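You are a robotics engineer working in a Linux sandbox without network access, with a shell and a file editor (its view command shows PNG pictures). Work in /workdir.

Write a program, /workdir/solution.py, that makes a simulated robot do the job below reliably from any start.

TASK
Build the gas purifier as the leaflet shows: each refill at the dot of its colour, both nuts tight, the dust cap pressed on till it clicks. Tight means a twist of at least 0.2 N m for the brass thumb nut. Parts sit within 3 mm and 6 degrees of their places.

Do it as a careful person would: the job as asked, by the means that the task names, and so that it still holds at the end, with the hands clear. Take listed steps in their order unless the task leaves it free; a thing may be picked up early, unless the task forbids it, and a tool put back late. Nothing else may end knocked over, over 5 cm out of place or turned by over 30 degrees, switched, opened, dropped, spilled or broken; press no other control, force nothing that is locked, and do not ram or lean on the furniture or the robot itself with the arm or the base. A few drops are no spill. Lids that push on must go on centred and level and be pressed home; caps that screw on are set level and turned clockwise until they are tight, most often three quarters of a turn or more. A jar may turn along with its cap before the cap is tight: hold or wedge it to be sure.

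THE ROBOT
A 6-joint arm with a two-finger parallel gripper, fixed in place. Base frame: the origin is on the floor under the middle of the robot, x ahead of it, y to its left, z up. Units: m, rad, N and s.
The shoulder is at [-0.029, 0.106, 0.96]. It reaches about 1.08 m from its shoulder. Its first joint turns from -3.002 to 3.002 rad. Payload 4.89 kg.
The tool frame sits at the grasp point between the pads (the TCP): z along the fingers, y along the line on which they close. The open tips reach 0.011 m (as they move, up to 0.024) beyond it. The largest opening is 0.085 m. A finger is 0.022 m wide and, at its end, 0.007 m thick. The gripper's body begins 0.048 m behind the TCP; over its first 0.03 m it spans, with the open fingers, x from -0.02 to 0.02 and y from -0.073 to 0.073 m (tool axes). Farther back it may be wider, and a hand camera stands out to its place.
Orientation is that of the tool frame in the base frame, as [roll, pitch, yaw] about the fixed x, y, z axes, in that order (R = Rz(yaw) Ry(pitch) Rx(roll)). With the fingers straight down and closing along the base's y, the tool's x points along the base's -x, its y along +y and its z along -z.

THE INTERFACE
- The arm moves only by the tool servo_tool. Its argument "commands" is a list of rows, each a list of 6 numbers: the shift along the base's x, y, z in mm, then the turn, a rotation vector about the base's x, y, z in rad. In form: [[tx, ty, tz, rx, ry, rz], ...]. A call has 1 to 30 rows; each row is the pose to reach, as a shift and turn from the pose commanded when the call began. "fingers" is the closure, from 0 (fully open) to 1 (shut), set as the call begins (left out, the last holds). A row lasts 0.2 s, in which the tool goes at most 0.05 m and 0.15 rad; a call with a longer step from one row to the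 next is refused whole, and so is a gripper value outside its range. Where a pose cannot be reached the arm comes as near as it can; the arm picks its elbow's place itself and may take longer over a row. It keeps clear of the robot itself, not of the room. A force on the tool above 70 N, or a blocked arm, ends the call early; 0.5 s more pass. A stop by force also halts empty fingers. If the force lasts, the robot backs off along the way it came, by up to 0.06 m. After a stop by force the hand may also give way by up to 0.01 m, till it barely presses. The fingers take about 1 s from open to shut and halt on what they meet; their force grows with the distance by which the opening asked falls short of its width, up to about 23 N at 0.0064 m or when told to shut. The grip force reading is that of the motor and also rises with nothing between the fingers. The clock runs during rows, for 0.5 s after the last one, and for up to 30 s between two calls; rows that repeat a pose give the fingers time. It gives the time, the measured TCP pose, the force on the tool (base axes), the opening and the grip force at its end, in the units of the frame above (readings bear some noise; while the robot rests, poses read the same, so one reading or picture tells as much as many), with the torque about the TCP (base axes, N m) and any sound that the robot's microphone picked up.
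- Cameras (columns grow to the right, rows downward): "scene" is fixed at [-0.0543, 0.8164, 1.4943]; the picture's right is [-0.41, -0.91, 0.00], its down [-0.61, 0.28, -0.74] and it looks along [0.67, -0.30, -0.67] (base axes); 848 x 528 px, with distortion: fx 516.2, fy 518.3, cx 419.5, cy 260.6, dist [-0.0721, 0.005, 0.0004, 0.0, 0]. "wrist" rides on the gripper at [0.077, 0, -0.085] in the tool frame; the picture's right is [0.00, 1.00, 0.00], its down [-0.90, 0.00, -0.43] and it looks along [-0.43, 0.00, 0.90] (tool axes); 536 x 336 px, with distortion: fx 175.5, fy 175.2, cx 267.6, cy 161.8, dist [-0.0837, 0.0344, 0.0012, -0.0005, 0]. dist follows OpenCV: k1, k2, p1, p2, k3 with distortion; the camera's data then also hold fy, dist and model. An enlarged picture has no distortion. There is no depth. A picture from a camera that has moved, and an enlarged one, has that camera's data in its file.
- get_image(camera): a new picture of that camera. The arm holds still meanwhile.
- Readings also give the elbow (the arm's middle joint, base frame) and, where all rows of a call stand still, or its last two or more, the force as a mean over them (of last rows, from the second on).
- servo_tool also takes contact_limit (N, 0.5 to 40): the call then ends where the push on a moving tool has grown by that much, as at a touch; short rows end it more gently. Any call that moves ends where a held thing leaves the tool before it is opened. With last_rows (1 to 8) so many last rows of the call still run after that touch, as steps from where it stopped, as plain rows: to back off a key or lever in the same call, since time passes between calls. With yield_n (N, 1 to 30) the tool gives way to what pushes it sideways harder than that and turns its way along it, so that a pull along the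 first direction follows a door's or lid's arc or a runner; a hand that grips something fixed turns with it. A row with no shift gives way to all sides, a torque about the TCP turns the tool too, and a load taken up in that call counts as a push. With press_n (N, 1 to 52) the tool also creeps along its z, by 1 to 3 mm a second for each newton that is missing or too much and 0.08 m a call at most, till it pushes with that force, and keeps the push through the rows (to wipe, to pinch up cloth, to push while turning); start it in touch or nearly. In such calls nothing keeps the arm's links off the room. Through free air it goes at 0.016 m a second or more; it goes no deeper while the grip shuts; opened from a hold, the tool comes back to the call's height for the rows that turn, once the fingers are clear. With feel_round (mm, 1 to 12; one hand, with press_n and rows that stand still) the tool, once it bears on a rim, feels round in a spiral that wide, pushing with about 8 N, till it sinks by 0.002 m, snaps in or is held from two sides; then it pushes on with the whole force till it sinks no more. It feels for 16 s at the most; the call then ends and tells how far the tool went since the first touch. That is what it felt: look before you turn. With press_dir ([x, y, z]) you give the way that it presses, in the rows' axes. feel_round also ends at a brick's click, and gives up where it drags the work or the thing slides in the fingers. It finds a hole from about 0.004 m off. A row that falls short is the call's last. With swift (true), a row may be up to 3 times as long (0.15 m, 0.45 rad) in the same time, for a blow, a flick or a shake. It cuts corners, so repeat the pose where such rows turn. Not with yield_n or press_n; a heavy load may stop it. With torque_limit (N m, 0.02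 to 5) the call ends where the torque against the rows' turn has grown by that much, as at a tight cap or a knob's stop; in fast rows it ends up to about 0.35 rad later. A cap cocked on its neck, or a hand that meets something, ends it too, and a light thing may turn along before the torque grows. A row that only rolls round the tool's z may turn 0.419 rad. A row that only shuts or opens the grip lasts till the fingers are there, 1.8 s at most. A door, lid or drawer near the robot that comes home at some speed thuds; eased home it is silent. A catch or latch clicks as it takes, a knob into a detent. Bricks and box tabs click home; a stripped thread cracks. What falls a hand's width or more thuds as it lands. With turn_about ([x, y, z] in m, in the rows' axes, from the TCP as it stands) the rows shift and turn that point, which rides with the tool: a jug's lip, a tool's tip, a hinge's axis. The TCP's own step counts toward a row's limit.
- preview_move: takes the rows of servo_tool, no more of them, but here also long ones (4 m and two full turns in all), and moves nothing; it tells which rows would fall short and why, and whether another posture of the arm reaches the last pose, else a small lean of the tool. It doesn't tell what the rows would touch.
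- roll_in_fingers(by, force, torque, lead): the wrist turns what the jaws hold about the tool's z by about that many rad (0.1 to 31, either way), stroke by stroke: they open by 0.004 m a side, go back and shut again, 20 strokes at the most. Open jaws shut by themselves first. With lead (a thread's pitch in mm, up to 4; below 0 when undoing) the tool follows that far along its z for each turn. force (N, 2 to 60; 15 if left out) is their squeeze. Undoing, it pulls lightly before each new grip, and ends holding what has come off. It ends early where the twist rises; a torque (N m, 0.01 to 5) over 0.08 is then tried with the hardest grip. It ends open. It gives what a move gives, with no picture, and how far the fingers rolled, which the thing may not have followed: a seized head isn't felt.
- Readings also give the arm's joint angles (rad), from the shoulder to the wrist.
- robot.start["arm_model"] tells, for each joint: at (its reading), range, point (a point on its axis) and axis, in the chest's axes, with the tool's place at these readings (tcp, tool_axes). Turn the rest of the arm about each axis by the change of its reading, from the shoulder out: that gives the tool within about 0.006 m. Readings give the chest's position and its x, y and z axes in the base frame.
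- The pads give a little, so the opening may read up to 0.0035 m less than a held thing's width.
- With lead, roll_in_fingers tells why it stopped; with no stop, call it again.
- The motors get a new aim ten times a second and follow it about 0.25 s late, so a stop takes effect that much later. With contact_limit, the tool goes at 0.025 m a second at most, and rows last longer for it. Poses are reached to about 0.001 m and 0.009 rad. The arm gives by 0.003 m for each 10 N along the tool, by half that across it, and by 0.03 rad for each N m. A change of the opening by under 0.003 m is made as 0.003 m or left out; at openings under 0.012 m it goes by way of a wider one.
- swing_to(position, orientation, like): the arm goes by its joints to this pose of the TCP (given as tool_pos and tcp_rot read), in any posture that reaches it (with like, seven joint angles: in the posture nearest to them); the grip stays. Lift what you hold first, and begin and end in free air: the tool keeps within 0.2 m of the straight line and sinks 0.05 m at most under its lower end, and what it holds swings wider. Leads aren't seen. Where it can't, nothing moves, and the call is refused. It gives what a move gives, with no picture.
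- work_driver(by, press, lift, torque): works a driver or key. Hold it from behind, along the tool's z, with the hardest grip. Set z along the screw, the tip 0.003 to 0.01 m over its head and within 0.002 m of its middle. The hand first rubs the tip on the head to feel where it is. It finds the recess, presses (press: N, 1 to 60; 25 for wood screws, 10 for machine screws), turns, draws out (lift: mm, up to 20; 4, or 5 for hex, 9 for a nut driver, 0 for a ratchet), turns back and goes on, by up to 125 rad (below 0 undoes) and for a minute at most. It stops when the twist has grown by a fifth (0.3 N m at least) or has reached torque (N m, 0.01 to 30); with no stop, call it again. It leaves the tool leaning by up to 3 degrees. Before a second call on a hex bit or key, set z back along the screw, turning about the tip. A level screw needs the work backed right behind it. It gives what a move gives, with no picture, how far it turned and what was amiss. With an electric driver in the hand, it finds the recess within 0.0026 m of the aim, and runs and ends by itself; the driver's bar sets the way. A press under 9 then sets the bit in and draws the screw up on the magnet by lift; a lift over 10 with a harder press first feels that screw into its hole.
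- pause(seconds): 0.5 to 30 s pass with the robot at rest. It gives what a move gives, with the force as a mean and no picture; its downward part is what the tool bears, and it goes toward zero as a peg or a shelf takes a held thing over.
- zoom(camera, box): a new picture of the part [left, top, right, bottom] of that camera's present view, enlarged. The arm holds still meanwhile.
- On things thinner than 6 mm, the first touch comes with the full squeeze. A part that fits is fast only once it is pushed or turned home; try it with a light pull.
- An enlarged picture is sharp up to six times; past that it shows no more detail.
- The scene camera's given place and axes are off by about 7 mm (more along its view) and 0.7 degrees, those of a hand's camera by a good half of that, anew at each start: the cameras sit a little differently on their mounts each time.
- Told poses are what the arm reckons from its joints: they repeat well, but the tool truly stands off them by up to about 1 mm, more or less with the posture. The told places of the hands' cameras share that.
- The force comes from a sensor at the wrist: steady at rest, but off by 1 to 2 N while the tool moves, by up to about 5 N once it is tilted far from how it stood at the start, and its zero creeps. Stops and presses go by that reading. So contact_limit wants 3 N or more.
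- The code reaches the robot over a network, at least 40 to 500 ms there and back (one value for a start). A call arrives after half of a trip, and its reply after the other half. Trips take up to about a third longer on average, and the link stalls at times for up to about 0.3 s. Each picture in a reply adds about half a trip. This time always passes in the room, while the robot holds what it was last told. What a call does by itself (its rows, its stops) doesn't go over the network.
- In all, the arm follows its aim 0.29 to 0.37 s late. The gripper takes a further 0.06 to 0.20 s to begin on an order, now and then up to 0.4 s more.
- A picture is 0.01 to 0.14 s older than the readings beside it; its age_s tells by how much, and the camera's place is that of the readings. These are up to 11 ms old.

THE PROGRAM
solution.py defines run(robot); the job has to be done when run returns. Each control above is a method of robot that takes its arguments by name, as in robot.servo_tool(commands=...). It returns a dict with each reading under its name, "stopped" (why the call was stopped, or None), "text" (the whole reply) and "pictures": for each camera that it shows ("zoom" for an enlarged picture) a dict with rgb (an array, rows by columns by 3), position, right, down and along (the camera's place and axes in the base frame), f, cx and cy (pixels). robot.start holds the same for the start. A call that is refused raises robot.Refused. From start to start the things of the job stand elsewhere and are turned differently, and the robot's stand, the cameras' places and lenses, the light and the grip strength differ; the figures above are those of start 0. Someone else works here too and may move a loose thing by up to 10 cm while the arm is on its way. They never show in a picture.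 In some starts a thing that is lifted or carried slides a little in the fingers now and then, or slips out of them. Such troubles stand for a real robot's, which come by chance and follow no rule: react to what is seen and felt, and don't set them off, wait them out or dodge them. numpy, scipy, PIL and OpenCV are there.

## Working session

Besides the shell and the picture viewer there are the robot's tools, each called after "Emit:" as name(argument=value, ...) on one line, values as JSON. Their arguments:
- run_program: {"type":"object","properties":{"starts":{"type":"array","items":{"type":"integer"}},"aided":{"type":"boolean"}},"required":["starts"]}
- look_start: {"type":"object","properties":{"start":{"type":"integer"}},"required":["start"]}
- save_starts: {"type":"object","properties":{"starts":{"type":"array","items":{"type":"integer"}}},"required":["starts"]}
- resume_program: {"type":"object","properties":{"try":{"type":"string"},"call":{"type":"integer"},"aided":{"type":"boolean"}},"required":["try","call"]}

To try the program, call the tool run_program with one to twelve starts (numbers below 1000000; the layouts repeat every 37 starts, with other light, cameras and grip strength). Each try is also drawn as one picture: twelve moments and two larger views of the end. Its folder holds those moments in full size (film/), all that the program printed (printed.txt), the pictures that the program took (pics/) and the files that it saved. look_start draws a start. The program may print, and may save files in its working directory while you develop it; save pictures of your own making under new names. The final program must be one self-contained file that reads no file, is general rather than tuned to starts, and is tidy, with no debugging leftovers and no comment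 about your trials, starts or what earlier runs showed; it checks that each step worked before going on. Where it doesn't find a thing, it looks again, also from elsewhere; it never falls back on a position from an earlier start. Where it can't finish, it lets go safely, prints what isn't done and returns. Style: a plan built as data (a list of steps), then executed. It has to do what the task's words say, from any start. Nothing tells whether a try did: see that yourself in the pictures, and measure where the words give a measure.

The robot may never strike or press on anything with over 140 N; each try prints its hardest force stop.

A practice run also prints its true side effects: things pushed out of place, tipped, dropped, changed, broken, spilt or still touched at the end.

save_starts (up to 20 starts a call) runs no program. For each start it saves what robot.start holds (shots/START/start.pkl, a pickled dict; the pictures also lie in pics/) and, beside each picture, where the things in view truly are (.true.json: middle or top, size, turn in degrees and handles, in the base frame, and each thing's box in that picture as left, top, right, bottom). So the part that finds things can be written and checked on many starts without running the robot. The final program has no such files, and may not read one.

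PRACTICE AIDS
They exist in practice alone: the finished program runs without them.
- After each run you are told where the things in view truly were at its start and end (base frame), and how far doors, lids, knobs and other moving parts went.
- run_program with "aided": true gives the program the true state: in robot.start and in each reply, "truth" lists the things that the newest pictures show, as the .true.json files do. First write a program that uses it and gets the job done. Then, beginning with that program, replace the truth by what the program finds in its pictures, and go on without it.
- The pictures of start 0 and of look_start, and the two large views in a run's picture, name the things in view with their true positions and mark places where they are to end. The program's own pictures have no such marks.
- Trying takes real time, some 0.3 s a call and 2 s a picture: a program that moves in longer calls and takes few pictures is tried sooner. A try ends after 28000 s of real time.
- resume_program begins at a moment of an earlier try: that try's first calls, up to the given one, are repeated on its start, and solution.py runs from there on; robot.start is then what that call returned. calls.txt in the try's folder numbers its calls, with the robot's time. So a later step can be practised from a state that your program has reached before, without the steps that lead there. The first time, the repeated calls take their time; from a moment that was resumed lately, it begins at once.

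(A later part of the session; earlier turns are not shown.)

```bash
cd /workdir && cat src/45_fitting.py src/50_planning.py
```

```text
# ---------------------------------------------------------------------------------------------
# Fitting a thing's edges to pictures
# ---------------------------------------------------------------------------------------------

@dataclass
class Edges:
    """Points on a thing's edges, and where a picture shows them."""
    view: View
    thing: Thing
    points: np.ndarray
    normals: np.ndarray
    pixels: np.ndarray
    weights: np.ndarray

    def misses(self):
        shown = self.view.project(apply(self.thing.pose, self.points))
        return ((shown - self.pixels) * self.normals).sum(1)


def open_edges(view, thing, others):
    """The points and tangents of the thing's edges that nothing hides in this view."""
    eye = apply(inverse(thing.pose), view.eye)
    points, tangents = (np.concatenate(part) for part in zip(*thing.kind.edges(eye)))
    keep = view.inside(view.project(apply(thing.pose, points)), 4)
    blockers = [(thing.pose, thing.kind.solids, -0.15 * MM),
                (view.tool, view.hand[:FINGERS_AND_PALM], 1.5 * MM)]
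    blockers += [(other.pose, other.kind.solids, 0.3 * MM) for other in others
                 if other is not thing and not other.kind.clear and other.near_line(thing, view.eye)]
    for pose, solids, margin in blockers:
        local, local_eye = apply(inverse(pose) @ thing.pose, points), apply(inverse(pose), view.eye)
        for solid in solids:
            keep &= ~solid.blocks(local, local_eye, margin)
    return points[keep], tangents[keep]


def find_edges(view, thing, reach, others=()):
    """Looks across each edge of the thing, as far as the reach, for the step in the picture."""
    points, tangents = open_edges(view, thing, others)
    if len(points) < 4:
        return None
    pixels = view.project(apply(thing.pose, points))
    along = unit(view.project(apply(thing.pose, points + 0.1 * MM * tangents)) - pixels)
    normals = along[:, ::-1] * [1, -1]
    span = int(np.clip(reach * view.scale(thing.middle), 2, 40))
    steps = np.arange(-span - 2, span + 3.0)
    grid = (pixels[:, None, None] + steps[:, None, None] * normals[:, None, None]
            + np.arange(-3, 3.1, 1.5)[:, None] * along[:, None, None])
    profile = pick_pixels(view.logs, grid).mean(2) @ thing.kind.channels
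    slope = norm(profile[:, 2:] - profile[:, :-2])
    inner, offsets = slope[:, 1:-1], steps[2:-2]
    peaks = (inner >= slope[:, :-2]) & (inner >= slope[:, 2:])
    best = np.argmax(peaks * np.minimum(inner, 0.25) * np.exp(-(offsets / span) ** 2), 1)
    row = np.arange(len(best))
    before, top, after = (slope[row, best + k] for k in range(3))
    offset = offsets[best] + np.clip((after - before) / (2 * (2 * top - before - after) + 1e-9), -1, 1)
    return Edges(view, thing, points, normals, pixels + offset[:, None] * normals,
                 peaks[row, best] * ramp(top, 0.02, 0.12))


@dataclass
class Freedom:
    """How a pose may change in a fit: the spread of three shifts and of three turns about a point."""
    owner: object
    spread: tuple
    about: np.ndarray
    shift_axes: np.ndarray = field(default_factory=lambda: np.eye(3))
    turn_axes: np.ndarray = field(default_factory=lambda: np.eye(3))

    def __post_init__(self):
        self.first, self.free = self.owner.pose, np.flatnonzero(self.spread)

    def set(self, values):
        change = np.zeros(6)
        change[self.free] = values * np.take(self.spread, self.free)
        self.owner.pose = shifted(turned(self.first, turn(self.turn_axes @ change[3:]), self.about),
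                                  self.shift_axes @ change[:3])


def solve(misses, freedoms, values, weigh, rounds=3):
    """Weighted least squares over the freedoms; their spreads hold what the data leave open."""
    cuts = np.cumsum([len(freedom.free) for freedom in freedoms])[:-1]

    def at(trial):
        for freedom, part in zip(freedoms, np.split(trial, cuts)):
            freedom.set(part)
        return misses()

    for _ in range(rounds):
        miss = at(values)
        slopes = np.stack([(at(values + step) - miss) / 1e-3 for step in 1e-3 * np.eye(len(values))], 1)
        weighted = slopes.T * weigh(miss)
        values = values - np.linalg.solve(weighted @ slopes + np.eye(len(values)), weighted @ miss + values)
    at(values)
    return values


def fit(views, things, freedoms, reach, others=()):
    """Lays the things' edges on the pictures; returns the share of them that the pictures bear out."""
    values = np.zeros(sum(len(freedom.free) for freedom in freedoms))
    share = 0.0
    for span in (reach, reach, max(reach / 2, 0.8 * MM), max(reach / 4, 0.7 * MM), 0.6 * MM):
        found = [find_edges(view, thing, span, others) for view in views for thing in things]
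        found = [edges for edges in found if edges]
        if not found:
            return 0.0
        weights = np.concatenate([edges.weights for edges in found])
        scales = np.concatenate([np.full(len(e.weights), e.view.scale(e.thing.middle)) for e in found])
        loose = np.maximum(0.4 * span * scales, 0.7)

        def misses():
            return np.concatenate([edges.misses() for edges in found])

        values = solve(misses, freedoms, values,
                       lambda miss: 0.3 * weights / (1 + (miss / loose) ** 2) ** 2 / loose ** 2)
        share = float(np.mean(weights * (np.abs(misses()) < np.maximum(0.35 * MM * scales, 1.0))))
    return share



# ---------------------------------------------------------------------------------------------
# Choosing grips and ways
# ---------------------------------------------------------------------------------------------

FIELD_CORNER, FIELD_CELL = np.array([-87, -105, -222]) * MM, 3 * MM
PLAY = 5 * MM               # between each open finger and the part
AMPLE = 16 * MM             # more room than this is no better
CARRY_HEIGHT = 0.19         # above the bench top


@lru_cache(None)
def hand_field(opening_mm):
    points = FIELD_CORNER + FIELD_CELL * np.moveaxis(np.indices((74, 71, 94)), 0, -1)
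    return np.min([solid.distance(points) for solid in hand_solids(opening_mm)], 0).astype(np.float32)


def hand_distance(opening, points):
    """The distance of points in the tool frame from the hand; exact up to 0.03 m."""
    cells = (points.reshape(-1, 3) - FIELD_CORNER) / FIELD_CELL
    field_ = hand_field(2 * round(opening / MM / 2))
    return ndimage.map_coordinates(field_, cells.T, order=1, mode="nearest").reshape(points.shape[:-1])


def open_width(kind):
    return kind.hold.width * MM + 2 * PLAY


def top_grip(kind, tilt):
    """The tool's pose in the part's frame, coming from its top."""
    hold = kind.hold
    axes = turn(tilt * DEG * Y) @ axes_from(X, -Z)
    return frame(hold.pinch * MM * Z - (fingertip(hold.width * MM) - hold.bite * MM) * axes[:, 2], axes)


def side_grip(kind, tilt, pinch):
    """The tool's pose in the part's frame, with the pads' leading corners across its side."""
    width = kind.hold.width * MM
    axes = turn(tilt * DEG * Y) @ axes_from(X, -Z)
    inward = np.sign(axes[0, 2]) * X
    corner = np.array([11 * MM * np.sign(np.round(axes[:, 0] @ inward, 3)), 0, fingertip(width)])
    return frame(pinch * Z + min(width / 2 - 2.5 * MM, 12 * MM) * inward - axes @ corner, axes)


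def spins(kind, pose):
    """The poses that look the same as this one."""
    ends = [pose]
    if kind.either_end:
        ends.append(pose @ frame(kind.height * Z, turn(np.pi * X)))
    if not kind.round:
        return [end @ frame(axes=turn(angle * Z)) for end in ends for angle in (0, np.pi)]
    steep = abs(pose[2, 2]) > 0.85
    first = 0 if steep else bearing(pose[2, :3])
    angles = np.arange(0, 360, 10 if steep else 180) * DEG
    return [end @ frame(axes=turn((first + angle) * Z)) for end in ends for angle in angles]


@dataclass
class Carry:
    """One grip on a part, from where it is taken to where it is let go."""
    taken: np.ndarray
    grip: np.ndarray
    left: np.ndarray
    cost: float


class Bench:
    """What stands on the bench, and which poses and ways that leaves free."""

    def __init__(self, linkage, top):
        self.linkage, self.top = linkage, top
        self.things = []
        self.clutter = np.zeros((0, 3))

    def obstacles(self, but=None):
        return np.concatenate([apply(thing.pose, thing.kind.skin) for thing in self.things if thing is not but])

    def room(self, tools, opening, obstacles, beneath=0.3 * MM):
        """The least room that hand and arm have in these poses; what lies farther beneath them is no matter."""
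        hand = np.concatenate([apply(tool, hand_corners(round(opening / MM))) for tool in tools])
        low, high = hand.min(0) - [30 * MM, 30 * MM, beneath], hand.max(0) + 30 * MM
        postures = [self.linkage.solve(tool) for tool in tools]
        if low[2] < self.top or not all(postures):
            return -1.0
        near = obstacles[((obstacles > low) & (obstacles < high)).all(1)]
        gaps = hand_distance(opening, np.stack([apply(inverse(tool), near) for tool in tools]))
        arm = np.concatenate([posture[2] for posture in postures])
        tall = obstacles[obstacles[:, 2] > arm[:, 2].min() - LINK_RADIUS - 30 * MM][::3]
        reach = min(arm[:, 2].min() - self.top, norm(arm[:, None] - tall).min(initial=1))
        return min(gaps.min(initial=1), reach - LINK_RADIUS)

    def strain(self, tool, opening, obstacles, rise):
        """How awkward it is to come to this pose and to leave it, along the fingers and upward."""
        if tool[2, 2] > -0.45 or not self.linkage.solve(tool):
            return np.inf
        tools = [tool @ frame(-back * MM * Z) for back in (0, 15, 35, 60)]
        tools += [shifted(tool, up * Z) for up in np.arange(20 * MM, rise, 25 * MM)]
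        room = self.room(tools, opening, obstacles)
        if room < 1.5 * MM:
            return np.inf
        first, last, _ = self.linkage.solve(tool)
        crowd = (hand_distance(opening, apply(inverse(tool), self.clutter)) < 8 * MM).sum()
        return 10 * max(1 - room / AMPLE, 0) ** 2 + 0.3 * np.sqrt(crowd) + 0.1 * last ** 2

    def best_carry(self, part, grips, places, liking=lambda tool: 0):
        """The least awkward of the grips with which the part can be taken and left at one of the places."""
        opening, obstacles, best = open_width(part.kind), self.obstacles(part), None

        def easiest(poses, grip, extra):
            costs = [self.strain(pose @ grip, opening, obstacles, self.top + CARRY_HEIGHT - pose[2, 3])
                     + extra(pose @ grip) for pose in poses]
            return poses[np.argmin(costs)], min(costs)

        for grip, cost in sorted(grips, key=lambda pair: pair[1]):
            if best and cost >= best.cost:
                break
            if hand_distance(opening, apply(inverse(grip), part.kind.skin)).min() < 2 * MM:
                continue
            taken, taking = easiest(spins(part.kind, part.pose), grip, lambda tool: 0)
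            if cost + taking < (best.cost if best else np.inf):
                left, leaving = easiest(places, grip, liking)
                if cost + taking + leaving < (best.cost if best else np.inf):
                    best = Carry(taken, grip, left, cost + taking + leaving)
        return best

    def route(self, start, end, opening, load=None, grip=None):
        """Waypoints up, across and down, as low as leaves room; the load rides in the grip."""
        obstacles = self.obstacles(load)

        def lifted(tool, height):
            points = apply(tool, hand_corners(round(opening / MM)))
            if load:
                points = np.concatenate([points, apply(tool @ inverse(grip), load.kind.corners)])
            return shifted(tool, max(self.top + height - points[:, 2].min(), 0) * Z)

        def free(way):
            for tool in self.linkage.rows(way, 25 * MM, 0.2):
                if self.room([tool], opening, obstacles, 10 * MM) < 10 * MM:
                    return False
                if load and load.kind.distance(apply(grip @ inverse(tool), obstacles)).min() < 10 * MM:
                    return False
            return True

        for height in CARRY_HEIGHT + np.array([0, 0.04, 0.08, 0.13]):
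            a, b = lifted(start, height), lifted(end, height)
            middle = self.linkage.blend(a, b)[0](0.5)
            outward = unit((middle[:3, 3] - self.linkage.root) * [1, 1, 0])
            for way in [a, b], *([a, shifted(middle, by * outward), b] for by in (-0.08, -0.18, 0.12)):
                if free(way):
                    return way + [end]
        raise Trouble("there is no free way for the arm")
```

```bash
cd /workdir && cat src/55_depth.py src/60_finding.py src/62_search.py
```

```text
# ---------------------------------------------------------------------------------------------
# The lie of the bench: what stands about, and where it is bare
# ---------------------------------------------------------------------------------------------

STEREO_RANGE = 176          # pixels
BOARD = 8 * MM              # the thickness of the dark boards


class Chart:
    """A level grid of cells, about the origin of a frame on the bench top."""

    def __init__(self, pose, half, cell=2.5 * MM):
        self.size = (2 * np.array(half) / cell).astype(int)
        self.cell, self.pose = cell, pose @ frame([-half[0], -half[1], 0])

    def point(self, row, column, height=0.0):
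        return apply(self.pose, np.stack([column * self.cell, row * self.cell, height + 0 * row], -1))

    def layers(self, views, image_of, height):
        """Each view's image as it falls on the grid at that height, and where it does."""
        found = []
        for view in views:
            origin, across, down = apply(inverse(view.pose), self.point(*np.array([(0, 0, 1), (0, 1, 0)]), height))
            lens = np.array([[view.f, 0, view.centre[0]], [0, view.f, view.centre[1]], [0, 0, 1]])
            warp = lens @ np.stack([across - origin, down - origin, origin], 1)
            found.append([cv2.warpPerspective(image, warp, tuple(self.size), flags=cv2.WARP_INVERSE_MAP | 1)
                          for image in (image_of(view), view.clear.astype(np.float32))])
        return np.array(found).swapaxes(0, 1)

    def agreed(self, views, image_of, height):
        """What the views agree on at that height: their mean, less half their scatter."""
        values, shown = self.layers(views, image_of, height)
        count = shown.sum(0)
        mean = (values * shown).sum(0) / np.maximum(count, 1)
        scatter = np.sqrt(((values - mean) ** 2 * shown).sum(0) / np.maximum(count, 1))
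        return (mean - 0.5 * scatter) * (count > min(len(views), 2) - 0.1)


def fine_detail(view):
    bright = np.exp(view.colours[0])
    return bright - cv2.GaussianBlur(bright, (0, 0), 4)


def stereo(left, right):
    """Points on the patterned surfaces that two views from side by side agree on."""
    baseline = right.eye - left.eye
    axes = axes_from(baseline, unit(np.cross(baseline, left.pose[:3, 1])))
    column, row = np.meshgrid(np.arange(left.size[0] + STEREO_RANGE), np.arange(left.size[1]))
    flat = (np.stack([column - STEREO_RANGE, row], -1) - left.centre) / left.f
    rays = np.concatenate([flat, np.ones_like(flat[..., :1])], -1) @ axes.T
    details, shown = [], []
    for view in left, right:
        pixels = view.project(view.eye + rays)
        shown.append(view.shows(pixels))
        details.append(pick_pixels(fine_detail(view), pixels) * shown[-1])
    matcher = cv2.StereoSGBM_create(16, STEREO_RANGE - 16, 7, 400, 3200, 1, 63, 15, 60, 1)
    shift = matcher.compute(*(np.clip(128 + 500 * detail, 0, 255).astype(np.uint8) for detail in details)) / 16
    patterned = cv2.blur(np.abs(cv2.Sobel(details[0], -1, 1, 0)), (7, 7)) > 0.05
    good = (shift > 16) & patterned & shown[0] & shown[1][row, np.maximum(column - shift, 0).astype(int)]
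    return left.eye + rays[good] * (left.f * norm(baseline) / shift[good])[:, None]


def find_clutter(views, zone):
    """Points on all that stands up from the bench, where two pairs in a row of views agree."""
    cell, corner, shape = 6 * MM, np.array([-0.72, -0.3, 16 * MM]), (240, 130, 55)
    filled, backed = np.zeros(shape, bool), np.zeros(shape, np.uint8)
    for left, right in zip(views, views[1:]):
        cells = np.floor((apply(inverse(zone), stereo(left, right)) - corner) / cell).astype(int)
        counts = np.zeros(shape, np.uint16)
        np.add.at(counts, tuple(cells[((cells >= 0) & (cells < shape)).all(1)].T), 1)
        filled |= counts > 2
        backed += ndimage.binary_dilation(counts > 2)
    return apply(zone, corner + (np.argwhere(filled & (backed > 1)) + 0.5) * cell)


def find_boards(views, chart):
    """Points on the tops of the dark boards."""
    dark = chart.agreed(views, lambda view: ramp(view.colours[0], -0.45, -0.6), BOARD) > 0.6
    rows, columns = np.nonzero(ndimage.binary_opening(dark, iterations=3)[::2, ::2])
    return chart.point(2 * rows, 2 * columns, BOARD)


def find_bare(views, chart):
    """Points on the bench top, and how far around each the views show nothing but its speckle."""
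    details, shown = chart.layers(views, fine_detail, 0)
    lights = chart.layers(views, lambda view: view.colours[0], 0)[0]
    bare = np.zeros(details.shape[1:], bool)
    for k in range(len(views) - 1):
        a, b = details[k:k + 2]
        ab, aa, bb = (cv2.GaussianBlur(product, (0, 0), 3) for product in (a * b, a * a, b * b))
        bare |= ((ab > 0.25 * (aa + bb)) & (aa < 0.05 ** 2) & (shown[k:k + 2].min(0) > 0.9)
                 & (lights[k:k + 2].min(0) > -0.45))
    width = ndimage.distance_transform_edt(np.pad(ndimage.binary_closing(bare, iterations=3), 1))[1:-1, 1:-1]
    rows, columns = np.nonzero(width[::4, ::4] * chart.cell > 20 * MM)
    return chart.point(4 * rows, 4 * columns), width[4 * rows, 4 * columns] * chart.cell


# ---------------------------------------------------------------------------------------------
# Finding things in pictures
# ---------------------------------------------------------------------------------------------

def blobs(view, rule):
    """The middles of the patches of a tint."""
    _, _, sizes, middles = cv2.connectedComponentsWithStats((view.tint(rule) > 0.4).astype(np.uint8))
    return middles[1:][sizes[1:, cv2.CC_STAT_AREA] >= 10]


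def dots_shown(view, pose):
    """How plainly the view shows each of the base's three dots, from 0 to 1."""
    rings = np.stack([circle(np.zeros(3), radius * MM, 12)[0] for radius in (3.5, 10.5)])
    pixels = view.project(apply(pose, DOTS[:, None, None] + rings))
    images = view.tint(BLUE), view.tint(GREEN), -view.colours[0] / 0.7
    steps = [np.subtract(*np.median(pick_pixels(image, dot), 1)) for image, dot in zip(images, pixels)]
    return np.clip(steps, 0, 1) * view.shows(pixels[:, 0]).all(1)


def sight_base(view):
    """The base's pose by its row of dots, whose spacing tells how far off they are; None if not in view."""
    best, found = 0.4, None
    for blue in view.rays(blobs(view, BLUE)):
        for green in view.rays(blobs(view, GREEN)):
            if max(blue[2], green[2]) > -0.2:
                continue
            step = green / -green[2] - blue / -blue[2]
            drop = norm(DOTS[1] - DOTS[0]) / (norm(step) + 1e-9)
            pose = frame(view.eye + drop * green / -green[2] - DOTS[1], axes_from(step, Z))
            if 0.6 < pose[2, 3] < 0.9 and dots_shown(view, pose).min() > best:
                best, found = dots_shown(view, pose).min(), pose
    return found


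def outline(kind, centres, axes, eye):
    """Points a little inside and a little outside the tinted body's outline, for many poses at once."""
    radius, half = kind.body[0] * MM, (kind.body[2] - kind.body[1]) / 2 * MM
    sight = unit(centres - eye)
    side = unit(np.cross(axes, sight) + 1e-6)
    along = np.cross(sight, side)
    angle = np.linspace(0, 2 * np.pi, 14, False) + np.pi / 14
    rungs = np.linspace(-0.8, 0.8, int(half / (9 * MM)))
    cos = np.r_[np.cos(angle), 0 * rungs, 0 * rungs][:, None]
    sin = np.r_[np.sin(angle), np.ones_like(rungs), -np.ones_like(rungs)][:, None]
    ends = np.r_[np.sign(np.cos(angle)), rungs, rungs][:, None]
    squash = np.abs((axes * sight).sum(1))[:, None, None] * kind.round
    spine = centres[:, None] + half * ends * axes[:, None]
    border = spine + radius * (squash * cos * along[:, None] + sin * side[:, None])
    outward = unit(cos * along[:, None] + squash * sin * side[:, None] + (cos == 0) * sin * side[:, None])
    inside = [border - 2.5 * MM * outward]
    if kind is not RING:
        inside.append(0.5 * inside[0] + 0.5 * (0.3 * centres[:, None] + 0.7 * spine))
    return np.concatenate(inside, 1), border + 3 * MM * outward - kind.skirt * MM * (ends == -1) * axes[:, None]


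def contrast(kind, views, centres, axes):
    """By how much the tint inside the outline exceeds that around it, as a mean over the views."""
    total, count = np.zeros(len(centres)), np.zeros(len(centres))
    for view in views:
        means, weight = [], 1
        for points in outline(kind, centres, axes, view.eye):
            pixels = view.project(points)
            shown = view.shows(pixels)
            means.append((pick_pixels(view.tint(kind.tint), pixels) * shown).sum(1) / (shown.sum(1) + 1e-6))
            weight = weight * ramp(shown.mean(1), 0.3, 0.9)
        total, count = total + weight * (means[0] - means[1]), count + weight
    return total / np.maximum(count, min(len(views), 2) * 0.6)


def resting_poses(kind, values, top):
    """Centres and axes for rows of (x, y, height of the lowest point, heading, tilt)."""
    axes = Rotation.from_euler("yz", values[:, [4, 3]]).as_matrix()
    sunk = (axes[:, 2] @ (kind.corners - kind.centre).T).min(1)
    return np.c_[values[:, :2], top + values[:, 2] - sunk], axes


def climb(kind, views, start, spread, top, highest):
    """Hill climbing on the contrast, by random tries that gather where the best ones lay."""
    chance, mean, shape = np.random.default_rng(0), np.array(start, float), np.diag(spread)
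    for _ in range(3 * np.count_nonzero(spread) - 3):
        tries = mean + chance.normal(size=(70, len(shape))) @ shape
        tries[:, 2] = np.clip(tries[:, 2], 0, highest)
        centres, axes = resting_poses(kind, tries, top)
        scores = contrast(kind, views, centres, axes @ kind.axis)
        best = np.argsort(-scores)[:10]
        shape = np.r_[0.55 * shape, 0.27 * (tries[best] - mean)]
        mean = tries[best].mean(0)
    centres, axes = resting_poses(kind, mean[None], top)
    return scores[best].mean(), frame(centres[0] - axes[0] @ kind.centre, axes[0])


def guesses(kind, views, seed, top, highest):
    """Poses near the seed that explain the tint: (contrast, pose, whether it rests flat)."""
    reach = 0.2 * min(kind.extent, 60 * MM) + 2 * MM

    def search(tilt, leeway, ceiling, headings):
        starts = np.array([(*seed[:2], ceiling / 2, yaw * DEG, tilt * DEG) for yaw in headings])
        centres, axes = resting_poses(kind, starts, top)
        start = starts[np.argmax(contrast(kind, views, centres, axes @ kind.axis))]
        swivel = 0 if len(headings) == 1 else 0.2 if kind.round else 0.06
        spread = (reach, reach, ceiling / 3, swivel, leeway)
        return *climb(kind, views, start, spread, top, ceiling), not leeway

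    around, low = range(0, 360, 15), highest - 8 * MM
    if not kind.round:
        return [search(0, 0.02, highest, around)]
    found = [search(0, 0, highest, [0])]
    if found[0][0] < 0.85:
        found += [search(90, 0, low, around), search(60 if kind.height > 0.05 else 35, 0.3, low, around)]
    for score, pose, flat in found[1:]:
        over = turned(pose, turn(np.pi * pose[:3, 1]), apply(pose, kind.centre))
        if not kind.either_end and apply(over, kind.corners)[:, 2].min() > top - 4 * MM:
            found.append((score, over, flat))
    return found


def seeds(kind, views, chart, highest):
    """Points where the views agree on a patch of the kind's tint, the plainest first."""
    radius = kind.body[0] * MM
    heights = np.arange(min(radius, kind.centre[2]), kind.centre[2] + highest, 12 * MM)
    maps = []
    for height in heights:
        agreed = chart.agreed(views, lambda view: view.tint(kind.tint), height)
        width = (radius if kind.round else 3 * radius) / chart.cell
        maps.append(cv2.GaussianBlur(agreed, (0, 0), 0.7 * width) - cv2.GaussianBlur(agreed, (0, 0), 1.6 * width))
    best, level = np.max(maps, 0), np.argmax(maps, 0)
    rows, columns = np.nonzero((best == ndimage.maximum_filter(best, int(2 * width) + 1)) & (best > 0.03))
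    order = np.argsort(-best[rows, columns])
    return chart.point(rows, columns, heights[level[rows, columns]])[order]


def sharpen(thing, views, others, flat, shift=3 * MM, lift=3 * MM, tilt=0.08):
    """Fits a thing's edges; returns the share of them that is borne out. Flat things keep their tilt."""
    if not thing.kind.round:
        turns, axes = (tilt / 4, tilt / 4, 0.04), thing.pose[:3, :3]
    elif flat:
        turns, axes = (0, 0, tilt * (abs(thing.pose[2, 2]) < 0.5)), np.eye(3)
    else:
        turns, axes = (tilt, tilt, 0), thing.pose[:3, :3]
    freedom = Freedom(thing, (shift, shift, lift, *turns), thing.middle, turn_axes=axes)
    return fit(views, [thing], [freedom], 2.5 * MM, others)


def overlap(a, b):
    return a.kind.distance(apply(inverse(a.pose) @ b.pose, 0.7 * b.kind.skin + 0.3 * b.kind.middle)).min() < 0


def rate(thing, views):
    kind = thing.kind
    return contrast(kind, views, apply(thing.pose, kind.centre)[None], (thing.pose[:3, :3] @ kind.axis)[None])[0]


def identify(kind, views, seed, known, top, highest):
    """The likeliest thing of the kind near the seed, and how sure it is: contrast and edges, up to 1 each."""
    options = guesses(kind, views, seed, top, highest)
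    least = max(0.25, max(option[0] for option in options) - 0.2)
    best = (0.0, None)
    for score, pose, flat in options:
        if score >= least:
            thing = Thing(kind, pose)
            share = sharpen(thing, views, known, flat)
            sunk = max(top - thing.corners[:, 2].min() - 2 * MM, 0)
            sureness = rate(thing, views) + share - 0.15 * (kind.round and not flat) - 30 * sunk
            thing.note = (round(score, 2), round(share, 2), flat)
            best = max(best, (sureness, thing), key=lambda pair: pair[0])
    return best


def find_parts(kind, count, views, chart, known, highest=18 * MM):
    """Things of the kind that are none of the known ones, the surest first, with how sure they are."""
    found = []
    fresh = [seed for seed in seeds(kind, views, chart, highest)
             if all(thing.kind.distance(apply(inverse(thing.pose), seed)) > 4 * MM for thing in known)]
    for seed in fresh[:count + 4]:
        near = [view for view in views if view.shows(view.project(seed))]
        sureness, thing = identify(kind, near, seed, known, chart.pose[2, 3], highest)
        if sureness > 0.7 and not any(overlap(other, thing) for other in known):
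            rivals = [pair for pair in found if overlap(pair[1], thing)]
            if all(sureness > pair[0] for pair in rivals):
                found = [pair for pair in found if pair not in rivals] + [(sureness, thing)]
        if sum(pair[0] > 1.3 for pair in found) >= count:
            break
    return sorted(found, key=lambda pair: -pair[0])
```

```bash
cd /workdir && cat src/70_builder.py src/80_plan.py src/dev_log.py src/dev_survey.py off.py v/t5.py v/t2.py mont.py
```

```text
# ---------------------------------------------------------------------------------------------
# Handling the parts
# ---------------------------------------------------------------------------------------------

@dataclass(frozen=True)
class Step:
    """A part and its seat on the base, in mm."""
    title: str
    kind: Kind
    seat: tuple
    entry: float            # the height at which it first meets what it goes on
    finish: str = "lay"


def padded(points, by):
    return np.concatenate([points + by * step for step in (X, -X, Y, -Y)])


class Builder:
    def __init__(self, robot):
        self.robot, self.arm = robot, Arm(robot)
        self.wrist, self.scene = Camera(self.arm, "wrist"), Camera(self.arm, "scene")
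        self.bench = self.base = self.load = self.grip = None

    def travel(self, tool, opening=None):
        way = self.bench.route(self.arm.tool, tool, max(self.arm.opening, opening or 0), self.load, self.grip)
        self.go(*way, opening=opening)

    def go(self, *way, **options):
        stopped = self.arm.move(*way, **options)
        if stopped:
            raise Trouble(stopped)

    def settle(self, tool):
        for _ in range(3):
            self.go(tool, shift=15 * MM)
            miss = inverse(tool) @ self.arm.tool
            log("settle", miss[:3, 3] / MM, turn_vector(miss[:3, :3]) / MM)
            if norm(miss[:2, 3]) < 0.2 * MM and norm(turn_vector(miss[:3, :3])) < 0.003:
                return

    def find_base(self):
        base = self.base
        view = self.wrist.shoot(padded(apply(base.pose, DOTS), 15 * MM))
        before = base.pose
        others = self.bench.things
        share = fit([view], [base], [Freedom(base, (0.003, 0.003, 0.002, 0, 0, 0.03), base.middle)], 2.5 * MM, others)
        log("base", share, (inverse(before) @ base.pose)[:3, 3] / MM, bearing((inverse(before) @ base.pose)[:3, 0]) / MM, view=view, things=[base])
        for thing in self.bench.things:
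            if thing.built_in:
                thing.pose = base.pose @ inverse(before) @ thing.pose

    def measure_load(self):
        part, tool = self.load, self.arm.tool
        part.pose = before = tool @ inverse(self.grip)
        view = self.wrist.shoot(padded(part.corners, 6 * MM))
        about = tool[:3, 3] + (fingertip(self.arm.opening) - 5 * MM) * tool[:3, 2]
        share = fit([view], [part], [Freedom(part, (0.002, 0.001, 0.001, 0.01, 0.03, 0.01), about, tool[:3, :3])], 2 * MM)
        self.grip = inverse(part.pose) @ tool
        log("load", share, (part.pose - before)[:3, 3] @ tool[:3, :3] / MM, turn_vector(part.pose[:3, :3] @ before[:3, :3].T) @ tool[:3, :3] / MM, view=view, things=[part])

    def pick(self, part, carry):
        opening = open_width(part.kind)
        part.pose = carry.taken
        tool = part.pose @ carry.grip
        deep = fingertip(opening) - apply(inverse(tool), part.corners)[:, 2].min()
        back = frame(-(min(deep, 30 * MM) + 20 * MM) * Z)
        self.travel(tool @ back, opening)
        view = self.wrist.shoot(padded(part.corners, 10 * MM))
        spread = (0.003, 0.003, 0.0005, 0, 0, 0 if part.kind.round else 0.03)
        share = fit([view], [part], [Freedom(part, spread, part.middle)], 3 * MM, self.bench.things)
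        log("part", share, (part.pose - carry.taken)[:3, 3] / MM, view=view, things=[part])
        tool = part.pose @ carry.grip
        self.go(tool @ frame(-(min(deep, 30 * MM) + 4 * MM) * Z), rest=0)
        log("down", self.arm.move(tool, contact_limit=5), (inverse(tool) @ self.arm.tool)[:3, 3] / MM)
        hold = part.kind.hold
        self.arm.set_fingers((hold.width - hold.squeeze) * MM)
        log("grip", self.arm.opening / MM, self.arm.reply["grasp_force"], self.arm.force)
        self.load, self.grip = part, inverse(part.pose) @ self.arm.tool
        self.measure_load()
        self.go(shifted(self.arm.tool, 15 * MM * Z), shift=8 * MM, rest=0)

    def let_go(self):
        part = self.load
        part.pose = self.arm.tool @ inverse(self.grip)
        self.arm.set_fingers(open_width(part.kind))
        self.load = None
        self.go(self.arm.tool @ frame(-45 * MM * Z), shift=20 * MM)

    def build_in(self, part, step):
        seat = frame(np.array(step.seat) * MM)
        tilts = np.arange(-part.kind.hold.tilt, part.kind.hold.tilt + 1, 5)
        grips = [(top_grip(part.kind, tilt), (tilt / 12) ** 2) for tilt in tilts]
        places = [pose for pose in spins(part.kind, self.base.pose @ seat) if pose[2, 2] > 0]
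        carry = self.bench.best_carry(part, grips, places, lambda tool: 1.5 * (1 + tool[:3, 0] @ self.base.pose[:3, 1]))
        if not carry:
            raise Trouble("no grip")
        seat = inverse(self.base.pose) @ carry.left
        log("carry", carry.cost, np.arcsin(carry.grip[0, 2]) / DEG, bearing((seat @ carry.grip)[:3, 0]) / DEG)
        self.pick(part, carry)

        def at(height):
            return shifted(self.base.pose @ seat, (height - step.seat[2]) * MM * Z) @ self.grip

        self.travel(at(step.entry + 12))
        self.measure_load()
        self.find_base()
        self.settle(at(step.entry + 3))
        if SHOW: self.measure_load()
        stopped = self.arm.move(at(step.seat[2] - 2), shift=5 * MM, contact_limit=5)
        log("insert", stopped, (inverse(self.base.pose @ seat) @ self.arm.tool @ inverse(self.grip))[:3, 3] / MM, self.arm.force, self.arm.torque)
        if step.finish == "press":
            for force in (15, 25, 35):
                self.arm.run_rows([self.arm.tool] * 8, press_n=force, press_dir=[0, 0, -1])
                log("press", self.arm.reply["text"], (inverse(self.base.pose @ seat) @ self.arm.tool @ inverse(self.grip))[:3, 3] / MM)
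                if "click" in self.arm.reply["text"]:
                    break
            self.measure_load()
        if step.finish == "screw":
            for _ in range(4):
                self.arm.read(self.robot.roll_in_fingers(by=31, lead=1.0, torque=0.28))
                log("roll", self.arm.reply["text"], (inverse(self.base.pose @ seat) @ self.arm.tool @ inverse(self.grip))[:3, 3] / MM)
                if "twist" in self.arm.reply["text"]:
                    break
        self.let_go()
        part.built_in = True
        view = self.wrist.shoot(padded(part.corners, 10 * MM))
        share = fit([view], [part], [Freedom(part, (0.002, 0.002, 0.002, 0.02, 0.02, 0 if part.kind.round else 0.02), part.middle)], 2 * MM, self.bench.things)
        log("check", share, (inverse(self.base.pose @ seat) @ part.pose)[:3, 3] / MM, view=view, things=[part])


# ---------------------------------------------------------------------------------------------
# The plan
# ---------------------------------------------------------------------------------------------

COLOURS = ("blue", "green", "black")
PLAN = [
    Step("dust cap on the port", CAP, (*PORT, 31), 42, "press"),
    *(Step(f"seal ring at the {c} dot", RING, (x, ROW, PLATE), SPIGOT_TOP) for c, x in zip(COLOURS, COLUMNS)),
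    *(Step(f"frit at the {c} dot", FRIT, (x, ROW, BOSS_TOP), SPIGOT_TOP) for c, x in zip(COLOURS, COLUMNS)),
    *(Step(f"{kind.name} at its dot", kind, (x, ROW, 49), SPIGOT_TOP) for kind, x in zip(REFILLS, COLUMNS)),
    *(Step(f"sleeve at the {c} dot", SLEEVE, (x, ROW, 31), 121) for c, x in zip(COLOURS, COLUMNS)),
    *(Step(f"head at the {c} dot", HEAD, (x, ROW, 126), 134) for c, x in zip(COLOURS, COLUMNS)),
    Step("clamp bar", BAR, (0, ROW, 146), STUD_TOP),
    *(Step(f"thumb nut at the {c} end", NUT, (x, ROW, 158), STUD_TOP, "screw")
      for c, x in (("blue", -108), ("black", 108))),
]


import pickle, time
LOG=[]; TRUTH={}; SHOW=True; ROBOT=[None]; VIEWS=[]
_shoot=Camera.crop
def _logged(self,*a):
    v=_shoot(self,*a); v.index=len(VIEWS)
    VIEWS.append(dict(name=self.name,tool=v.tool,opening=self.arm.opening,position=v.told[:3,3],right=v.told[:3,0],down=v.told[:3,1],along=v.told[:3,2],f=v.f,cx=v.centre[0],cy=v.centre[1]))
    return v
Camera.crop=_logged
LOGF=[None]
def log(tag,*a,view=None,things=()):
    def f(x):
        if isinstance(x,np.ndarray): return '['+' '.join('%.2f'%y for y in x.ravel())+']'
        return '%.2f'%x if isinstance(x,(float,np.floating)) else str(x).replace('\n',' | ')
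    if LOGF[0] is None: LOGF[0]=open('log.txt','w')
    t=ROBOT[0].arm.reply['t'] if ROBOT[0] else 0
    LOGF[0].write('%6.1f %s%s %s\n'%(t,tag,'' if view is None else '#%d'%view.index,' '.join(map(f,a)))); LOGF[0].flush()
    if view is not None: LOG.append(dict(tag=tag,view=view.index,cam=view.camera.pose,things=[(t.kind.name,t.pose) for t in things],all=[(t.kind.name,t.pose) for t in ROBOT[0].bench.things] if ROBOT[0] and ROBOT[0].bench else []))
def dump(robot):
    pickle.dump(dict(log=LOG,views=VIEWS,truth=TRUTH,start=robot.start),open('log.pkl','wb'))

def survey(B):
    arm,W,S=B.arm,B.wrist,B.scene
    for m,sh in [((.5,.5),1),((.5,.5),.5)]+[((x,y),.5) for y in (.5,.75,.25) for x in (.25,.75,.5) if (x,y)!=(.5,.5)]:
        v=S.crop(np.array(m),sh); pose=sight_base(v); log('sight',pose is not None,view=v)
        if pose is not None: break
    base=B.base=Thing(BASE,pose)
    G=apply(pose,DOTS[1]); home=bearing(G-arm.linkage.root)+np.pi; V=[]
    def top(a): return frame(G+[0,0,.24],axes_from(heading(home+a*DEG),-Z))
    def lean(a,l): return W.tool_for(G+.36*(np.sin(l*DEG)*heading(home+a*DEG)+np.cos(l*DEG)*Z),home+a*DEG,(l-25)*DEG)
    arm.move(shifted(arm.tool,max(top(0)[2,3]-arm.tool[2,3],0)*Z),rest=0)
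    seen=[]
    for k,tool in enumerate((top(110),top(0),top(-110),lean(-60,40),lean(40,-2))):
        if k in (1,2): arm.roll(110*DEG)
        else: arm.move(tool,rest=2)
        if k==0:
            v=W.shoot(padded(apply(base.pose,DOTS),.09)); W.balance(v.rgb); base.pose=sight_base(v); log('first',base.pose[:3,3]*1000,(base.pose-pose)[:3,3]*1000,view=v)
        v=W.shoot(padded(apply(base.pose,DOTS),.025)); p=sight_base(v); log('calview',p is not None,view=v)
        V.append(v)
        if p is not None: seen.append((v,v.project(apply(p,DOTS[:2]))))
    fr=lambda:[Freedom(W,(.005,)*3+(.01,)*3,np.zeros(3)),Freedom(base,(.02,.02,.02,0,0,.1),base.middle)]
    solve(lambda:np.concatenate([(v.project(apply(base.pose,DOTS[:2]))-o).ravel() for v,o in seen]),fr(),np.zeros(10),lambda m:1/(1+(m/5)**2),6)
    sh=fit(V,[base],fr(),1.5*MM)
    log('cal',sh,base.pose[2,3]*1000,W.pose[:3,3]/MM,turn_vector(W.pose[:3,:3])/MM,view=V[0],things=[base])
    c=base.middle; c[2]=base.pose[2,3]; out=unit((c-arm.linkage.root)*[1,1,0]); M=frame(c,axes_from(np.cross(out,Z),Z)); side=bearing(-out)
    for u in np.linspace(-.4,.4,5):
        tool=W.tool_for(apply(M,[u,-.16,.42]),side,0)
        s=arm.move(tool); log('near',s,bool(arm.linkage.solve(tool)),view=W.crop(np.array([.5,.31]),.6))
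    for u in np.linspace(.44,-.44,9):
        tool=W.tool_for(apply(M,[u,-.06,.42]),side,18*DEG)
        s=arm.move(tool); log('far',s,bool(arm.linkage.solve(tool)),view=W.crop(np.array([.5,.38]),.55))
def run(robot):
    B=ROBOT[0]=Builder(robot)
    try: survey(B)
    except Exception as e:
        import traceback; traceback.print_exc()
    dump(robot)
import glob,pickle,sys,time,json
for f in sorted(glob.glob('/workdir/src/[1-8]*.py')): exec(compile(open(f).read(),f,'exec'))
from mont import mont
class FakeRobot:
    def __init__(s,start): s.start=start
class Run:
    def __init__(s,d):
        d=glob.glob(f'/workdir/runs/{d}')[0] if not d.startswith('/') else d
        s.d=d; s.n=int(d.split('start')[1]); s.D=D=pickle.load(open(d+'/log.pkl','rb')); s.arm=Arm(FakeRobot(D['start']))
        s.C={k:Camera(s.arm,k) for k in ('wrist','scene')}; s.W=s.C['wrist']; s.files=sorted(glob.glob(d+'/pics/*_zoom.png')); s.log=D['log']; s.cache={}
        for e in s.log:
            if e['tag']=='cal': s.W.pose=e['cam']; s.base=Thing(BASE,e['things'][0][1])
        first=[e for e in s.log if e['tag']=='first']
        if first: s.W.balance(s.view(first[0]['view']).rgb)
        if 'white' in D: s.W.white=D['white']
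    def view(s,k):
        if k not in s.cache:
            e=s.D['views'][k]; s.cache[k]=View(s.C[e['name']],dict(e,rgb=cv2.imread(s.files[k])[...,::-1].copy()),e['tool'],e['opening'])
        return s.cache[k]
    def views(s,*tags): return [s.view(e['view']) for e in s.log if e['tag'] in tags]
    @property
    def truth(s):
        J=json.load(open(glob.glob(f'/workdir/shots/{s.n%37}/**/*scene.true.json',recursive=True)[0])); return J if isinstance(J,list) else J['things']
    @property
    def zone(s):
        c=s.base.middle; c[2]=s.base.pose[2,3]; out=unit((c-s.arm.linkage.root)*[1,1,0]); return frame(c,axes_from(np.cross(out,Z),Z))
def kind_of(name): return next(k for k in globals().values() if isinstance(k,Kind) and k.name==name) if 'refill' not in name else next(k for k in REFILLS if k.name==name)
def draw(view,things,k=1,others=()):
    im=cv2.resize(view.rgb[...,::-1],None,fx=k,fy=k,interpolation=cv2.INTER_CUBIC).copy()
    for t in things:
        p,_=open_edges(view,t,others)
        for u in view.project(apply(t.pose,p)): cv2.circle(im,tuple(np.rint((u+.5)*k-.5).astype(int).tolist()),0 if k<2 else 1,(255,0,255),-1)
    return im
class Old(Run):
    def __init__(s,d):
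        s.d=d; s.n=int(d.split('start')[1]); D=pickle.load(open(d+'/log.pkl','rb')); s.arm=Arm(FakeRobot(pickle.load(open(f'shots/{s.n}/start.pkl','rb'))))
        s.C={k:Camera(s.arm,k) for k in ('wrist','scene')}; s.W=s.C['wrist']; s.files=sorted(glob.glob(d+'/pics/*_zoom.png')); s.cache={}
        s.D=dict(views=D['log']); s.log=[dict(tag={'survey':'near'}.get(e['tag'],e['tag']),view=k) for k,e in enumerate(D['log'])]
        s.W.pose,_,bp=pickle.load(open('v/cal.pkl','rb'))[d.replace('/workdir/','')]; s.base=Thing(BASE,shifted(bp,-.001*Z)); s.W.balance(*[v.rgb for v in s.views('near')])
OLD=sorted(glob.glob('runs/00[78]_*'),key=lambda d:int(d.split('start')[1]))
def runs(*pats):
    for p in pats:
        for d in (OLD if p=='old' else sorted(glob.glob('/workdir/runs/'+p))):
            R=Old(d) if '/007_' in d or '/008_' in d else Run(d)
            R.W.balance(*[v.rgb for v in R.views('near','far')]); yield R
def patch(view,things,size=.12,px=240,others=()):
    c=view.project(things[0].middle); k=px/(size*view.scale(things[0].middle)); A=np.array([[k,0,px/2-k*c[0]],[0,k,px/2-k*c[1]]])
    im=cv2.warpAffine(view.rgb[...,::-1],A,(px,px),flags=cv2.INTER_CUBIC)
    for t in things:
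        p,_=open_edges(view,t,others)
        for u in view.project(apply(t.pose,p)): cv2.circle(im,tuple(np.rint((u-c)*k+px/2).astype(int).tolist()),0,(255,0,255),-1)
    return im
exec(open('off.py').read())
ORDER=[(BAR,1),(RING,3),(CAP,1),(NUT,2),(FRIT,3),(REFILLS[0],1),(REFILLS[1],1),(REFILLS[2],1),(HEAD,3),(SLEEVE,3)]
TN={'seal ring':'red','frit':'bro','blue refill':'blu','green refill':'gre','black refill':'bla','sleeve':'cle','sleeve head':'sle'}
for R in runs(*sys.argv[1:]):
    V=R.views('near','far'); ch=Chart(R.zone,(.62,.33)); known=[R.base]; t=time.time(); msgs=[]
    for kind,n in ORDER:
        F=find_parts(kind,n,V,ch,known)
        if len(F)<n: msgs.append('MISSING %s %d'%(kind.name,len(F)))
        for k,(sure,th) in enumerate(F[:n+1]):
            T=[x for x in R.truth if x['name'][:3]==TN.get(kind.name)]
            x=min(T,key=lambda x:norm(np.array(x['centre'])-th.middle)) if T else None
            e=norm(np.array(x['centre'])-th.middle)*1000 if x else -1; tl=np.arccos(th.pose[2,2])/DEG
            te=abs(min(tl,180-tl)-min(x['tilt'],180-x['tilt'])) if x else tl
            if x and x['tilt']>20 and not kind.either_end: te=max(te,abs(wrap(bearing(th.pose[:3,2])-x['yaw']*DEG-np.pi/2))/DEG if 0 else 0)
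            if (k<n and (e>4.5 or te>4 or sure<1.1)) or (k>=n and sure>F[n-1][0]-.25):
                msgs.append('%s%s %.2f%s e%.1f z%.1f t%.0f/%s'%('' if k<n else '~',kind.name,sure,tuple(map(float,th.note)),e,(th.corners[:,2].min()-R.zone[2,3])*1000,tl,x and x['tilt']))
            if k<n: known.append(th)
    print(R.n,'%.0fs'%(time.time()-t),'; '.join(msgs),flush=True)
exec(open('off.py').read())
ims=[]
for R in runs(*sys.argv[1:]):
    V=R.views('near','far'); M=R.zone; t=time.time(); ch=Chart(M,(.62,.33))
    c=find_clutter(R.views('far'),M); b=find_boards(V,ch); p,w=find_bare(V,ch); print(time.time()-t,len(c),len(b),len(p))
    im=np.full((560,940,3),255,np.uint8); P=lambda q:(int(470+q[0]*700),int(340-q[1]*700))
    for q in apply(inverse(M),b): cv2.circle(im,P(q),1,(90,90,90),-1)
    for q,x in zip(apply(inverse(M),p),w): cv2.circle(im,P(q),3,(0,200,0) if x>.05 else (150,255,150) if x>.035 else (220,255,220),-1)
    c=apply(inverse(M),c); c=c[np.argsort(c[:,2])]
    for q,k in zip(c,cv2.applyColorMap(np.uint8(np.sqrt(c[:,2:]/.35)*255),cv2.COLORMAP_TURBO)[:,0]): cv2.circle(im,P(q),2,k.tolist(),-1)
    for t in R.truth: cv2.circle(im,P(apply(inverse(M),t['centre'])),8,(255,0,255),1)
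    ims.append(im)
mont(ims,2,'v/a.png')
import cv2, numpy as np, glob, sys
def mont(ims,cols,out,size=None):
    if size is None: size=ims[0].shape[1::-1]
    ims=[cv2.resize(i,size,interpolation=cv2.INTER_AREA if i.shape[1]>size[0] else cv2.INTER_CUBIC) for i in ims]
    while len(ims)%cols: ims.append(ims[0]*0)
    cv2.imwrite(out,np.vstack([np.hstack(ims[k:k+cols]) for k in range(0,len(ims),cols)]))
if __name__=='__main__':
    # mont.py run cols width idx...
    d=glob.glob(f'runs/{sys.argv[1]}*')[0]; cols=int(sys.argv[2]); w=int(sys.argv[3]); ims=[]
    for a in sys.argv[4:]:
        lo,hi=(map(int,a.split('-')) if '-' in a else (int(a),int(a)))
        for k in range(lo,hi+1):
            for f in sorted(glob.glob(f'{d}/pics/{k:03d}_*.png')):
                im=cv2.imread(f); im=cv2.resize(im,(w,int(w*.625))); cv2.putText(im,str(k),(3,18),0,.6,(0,0,255),2); ims.append(im)
    mont(ims,cols,'v/a.png')
```

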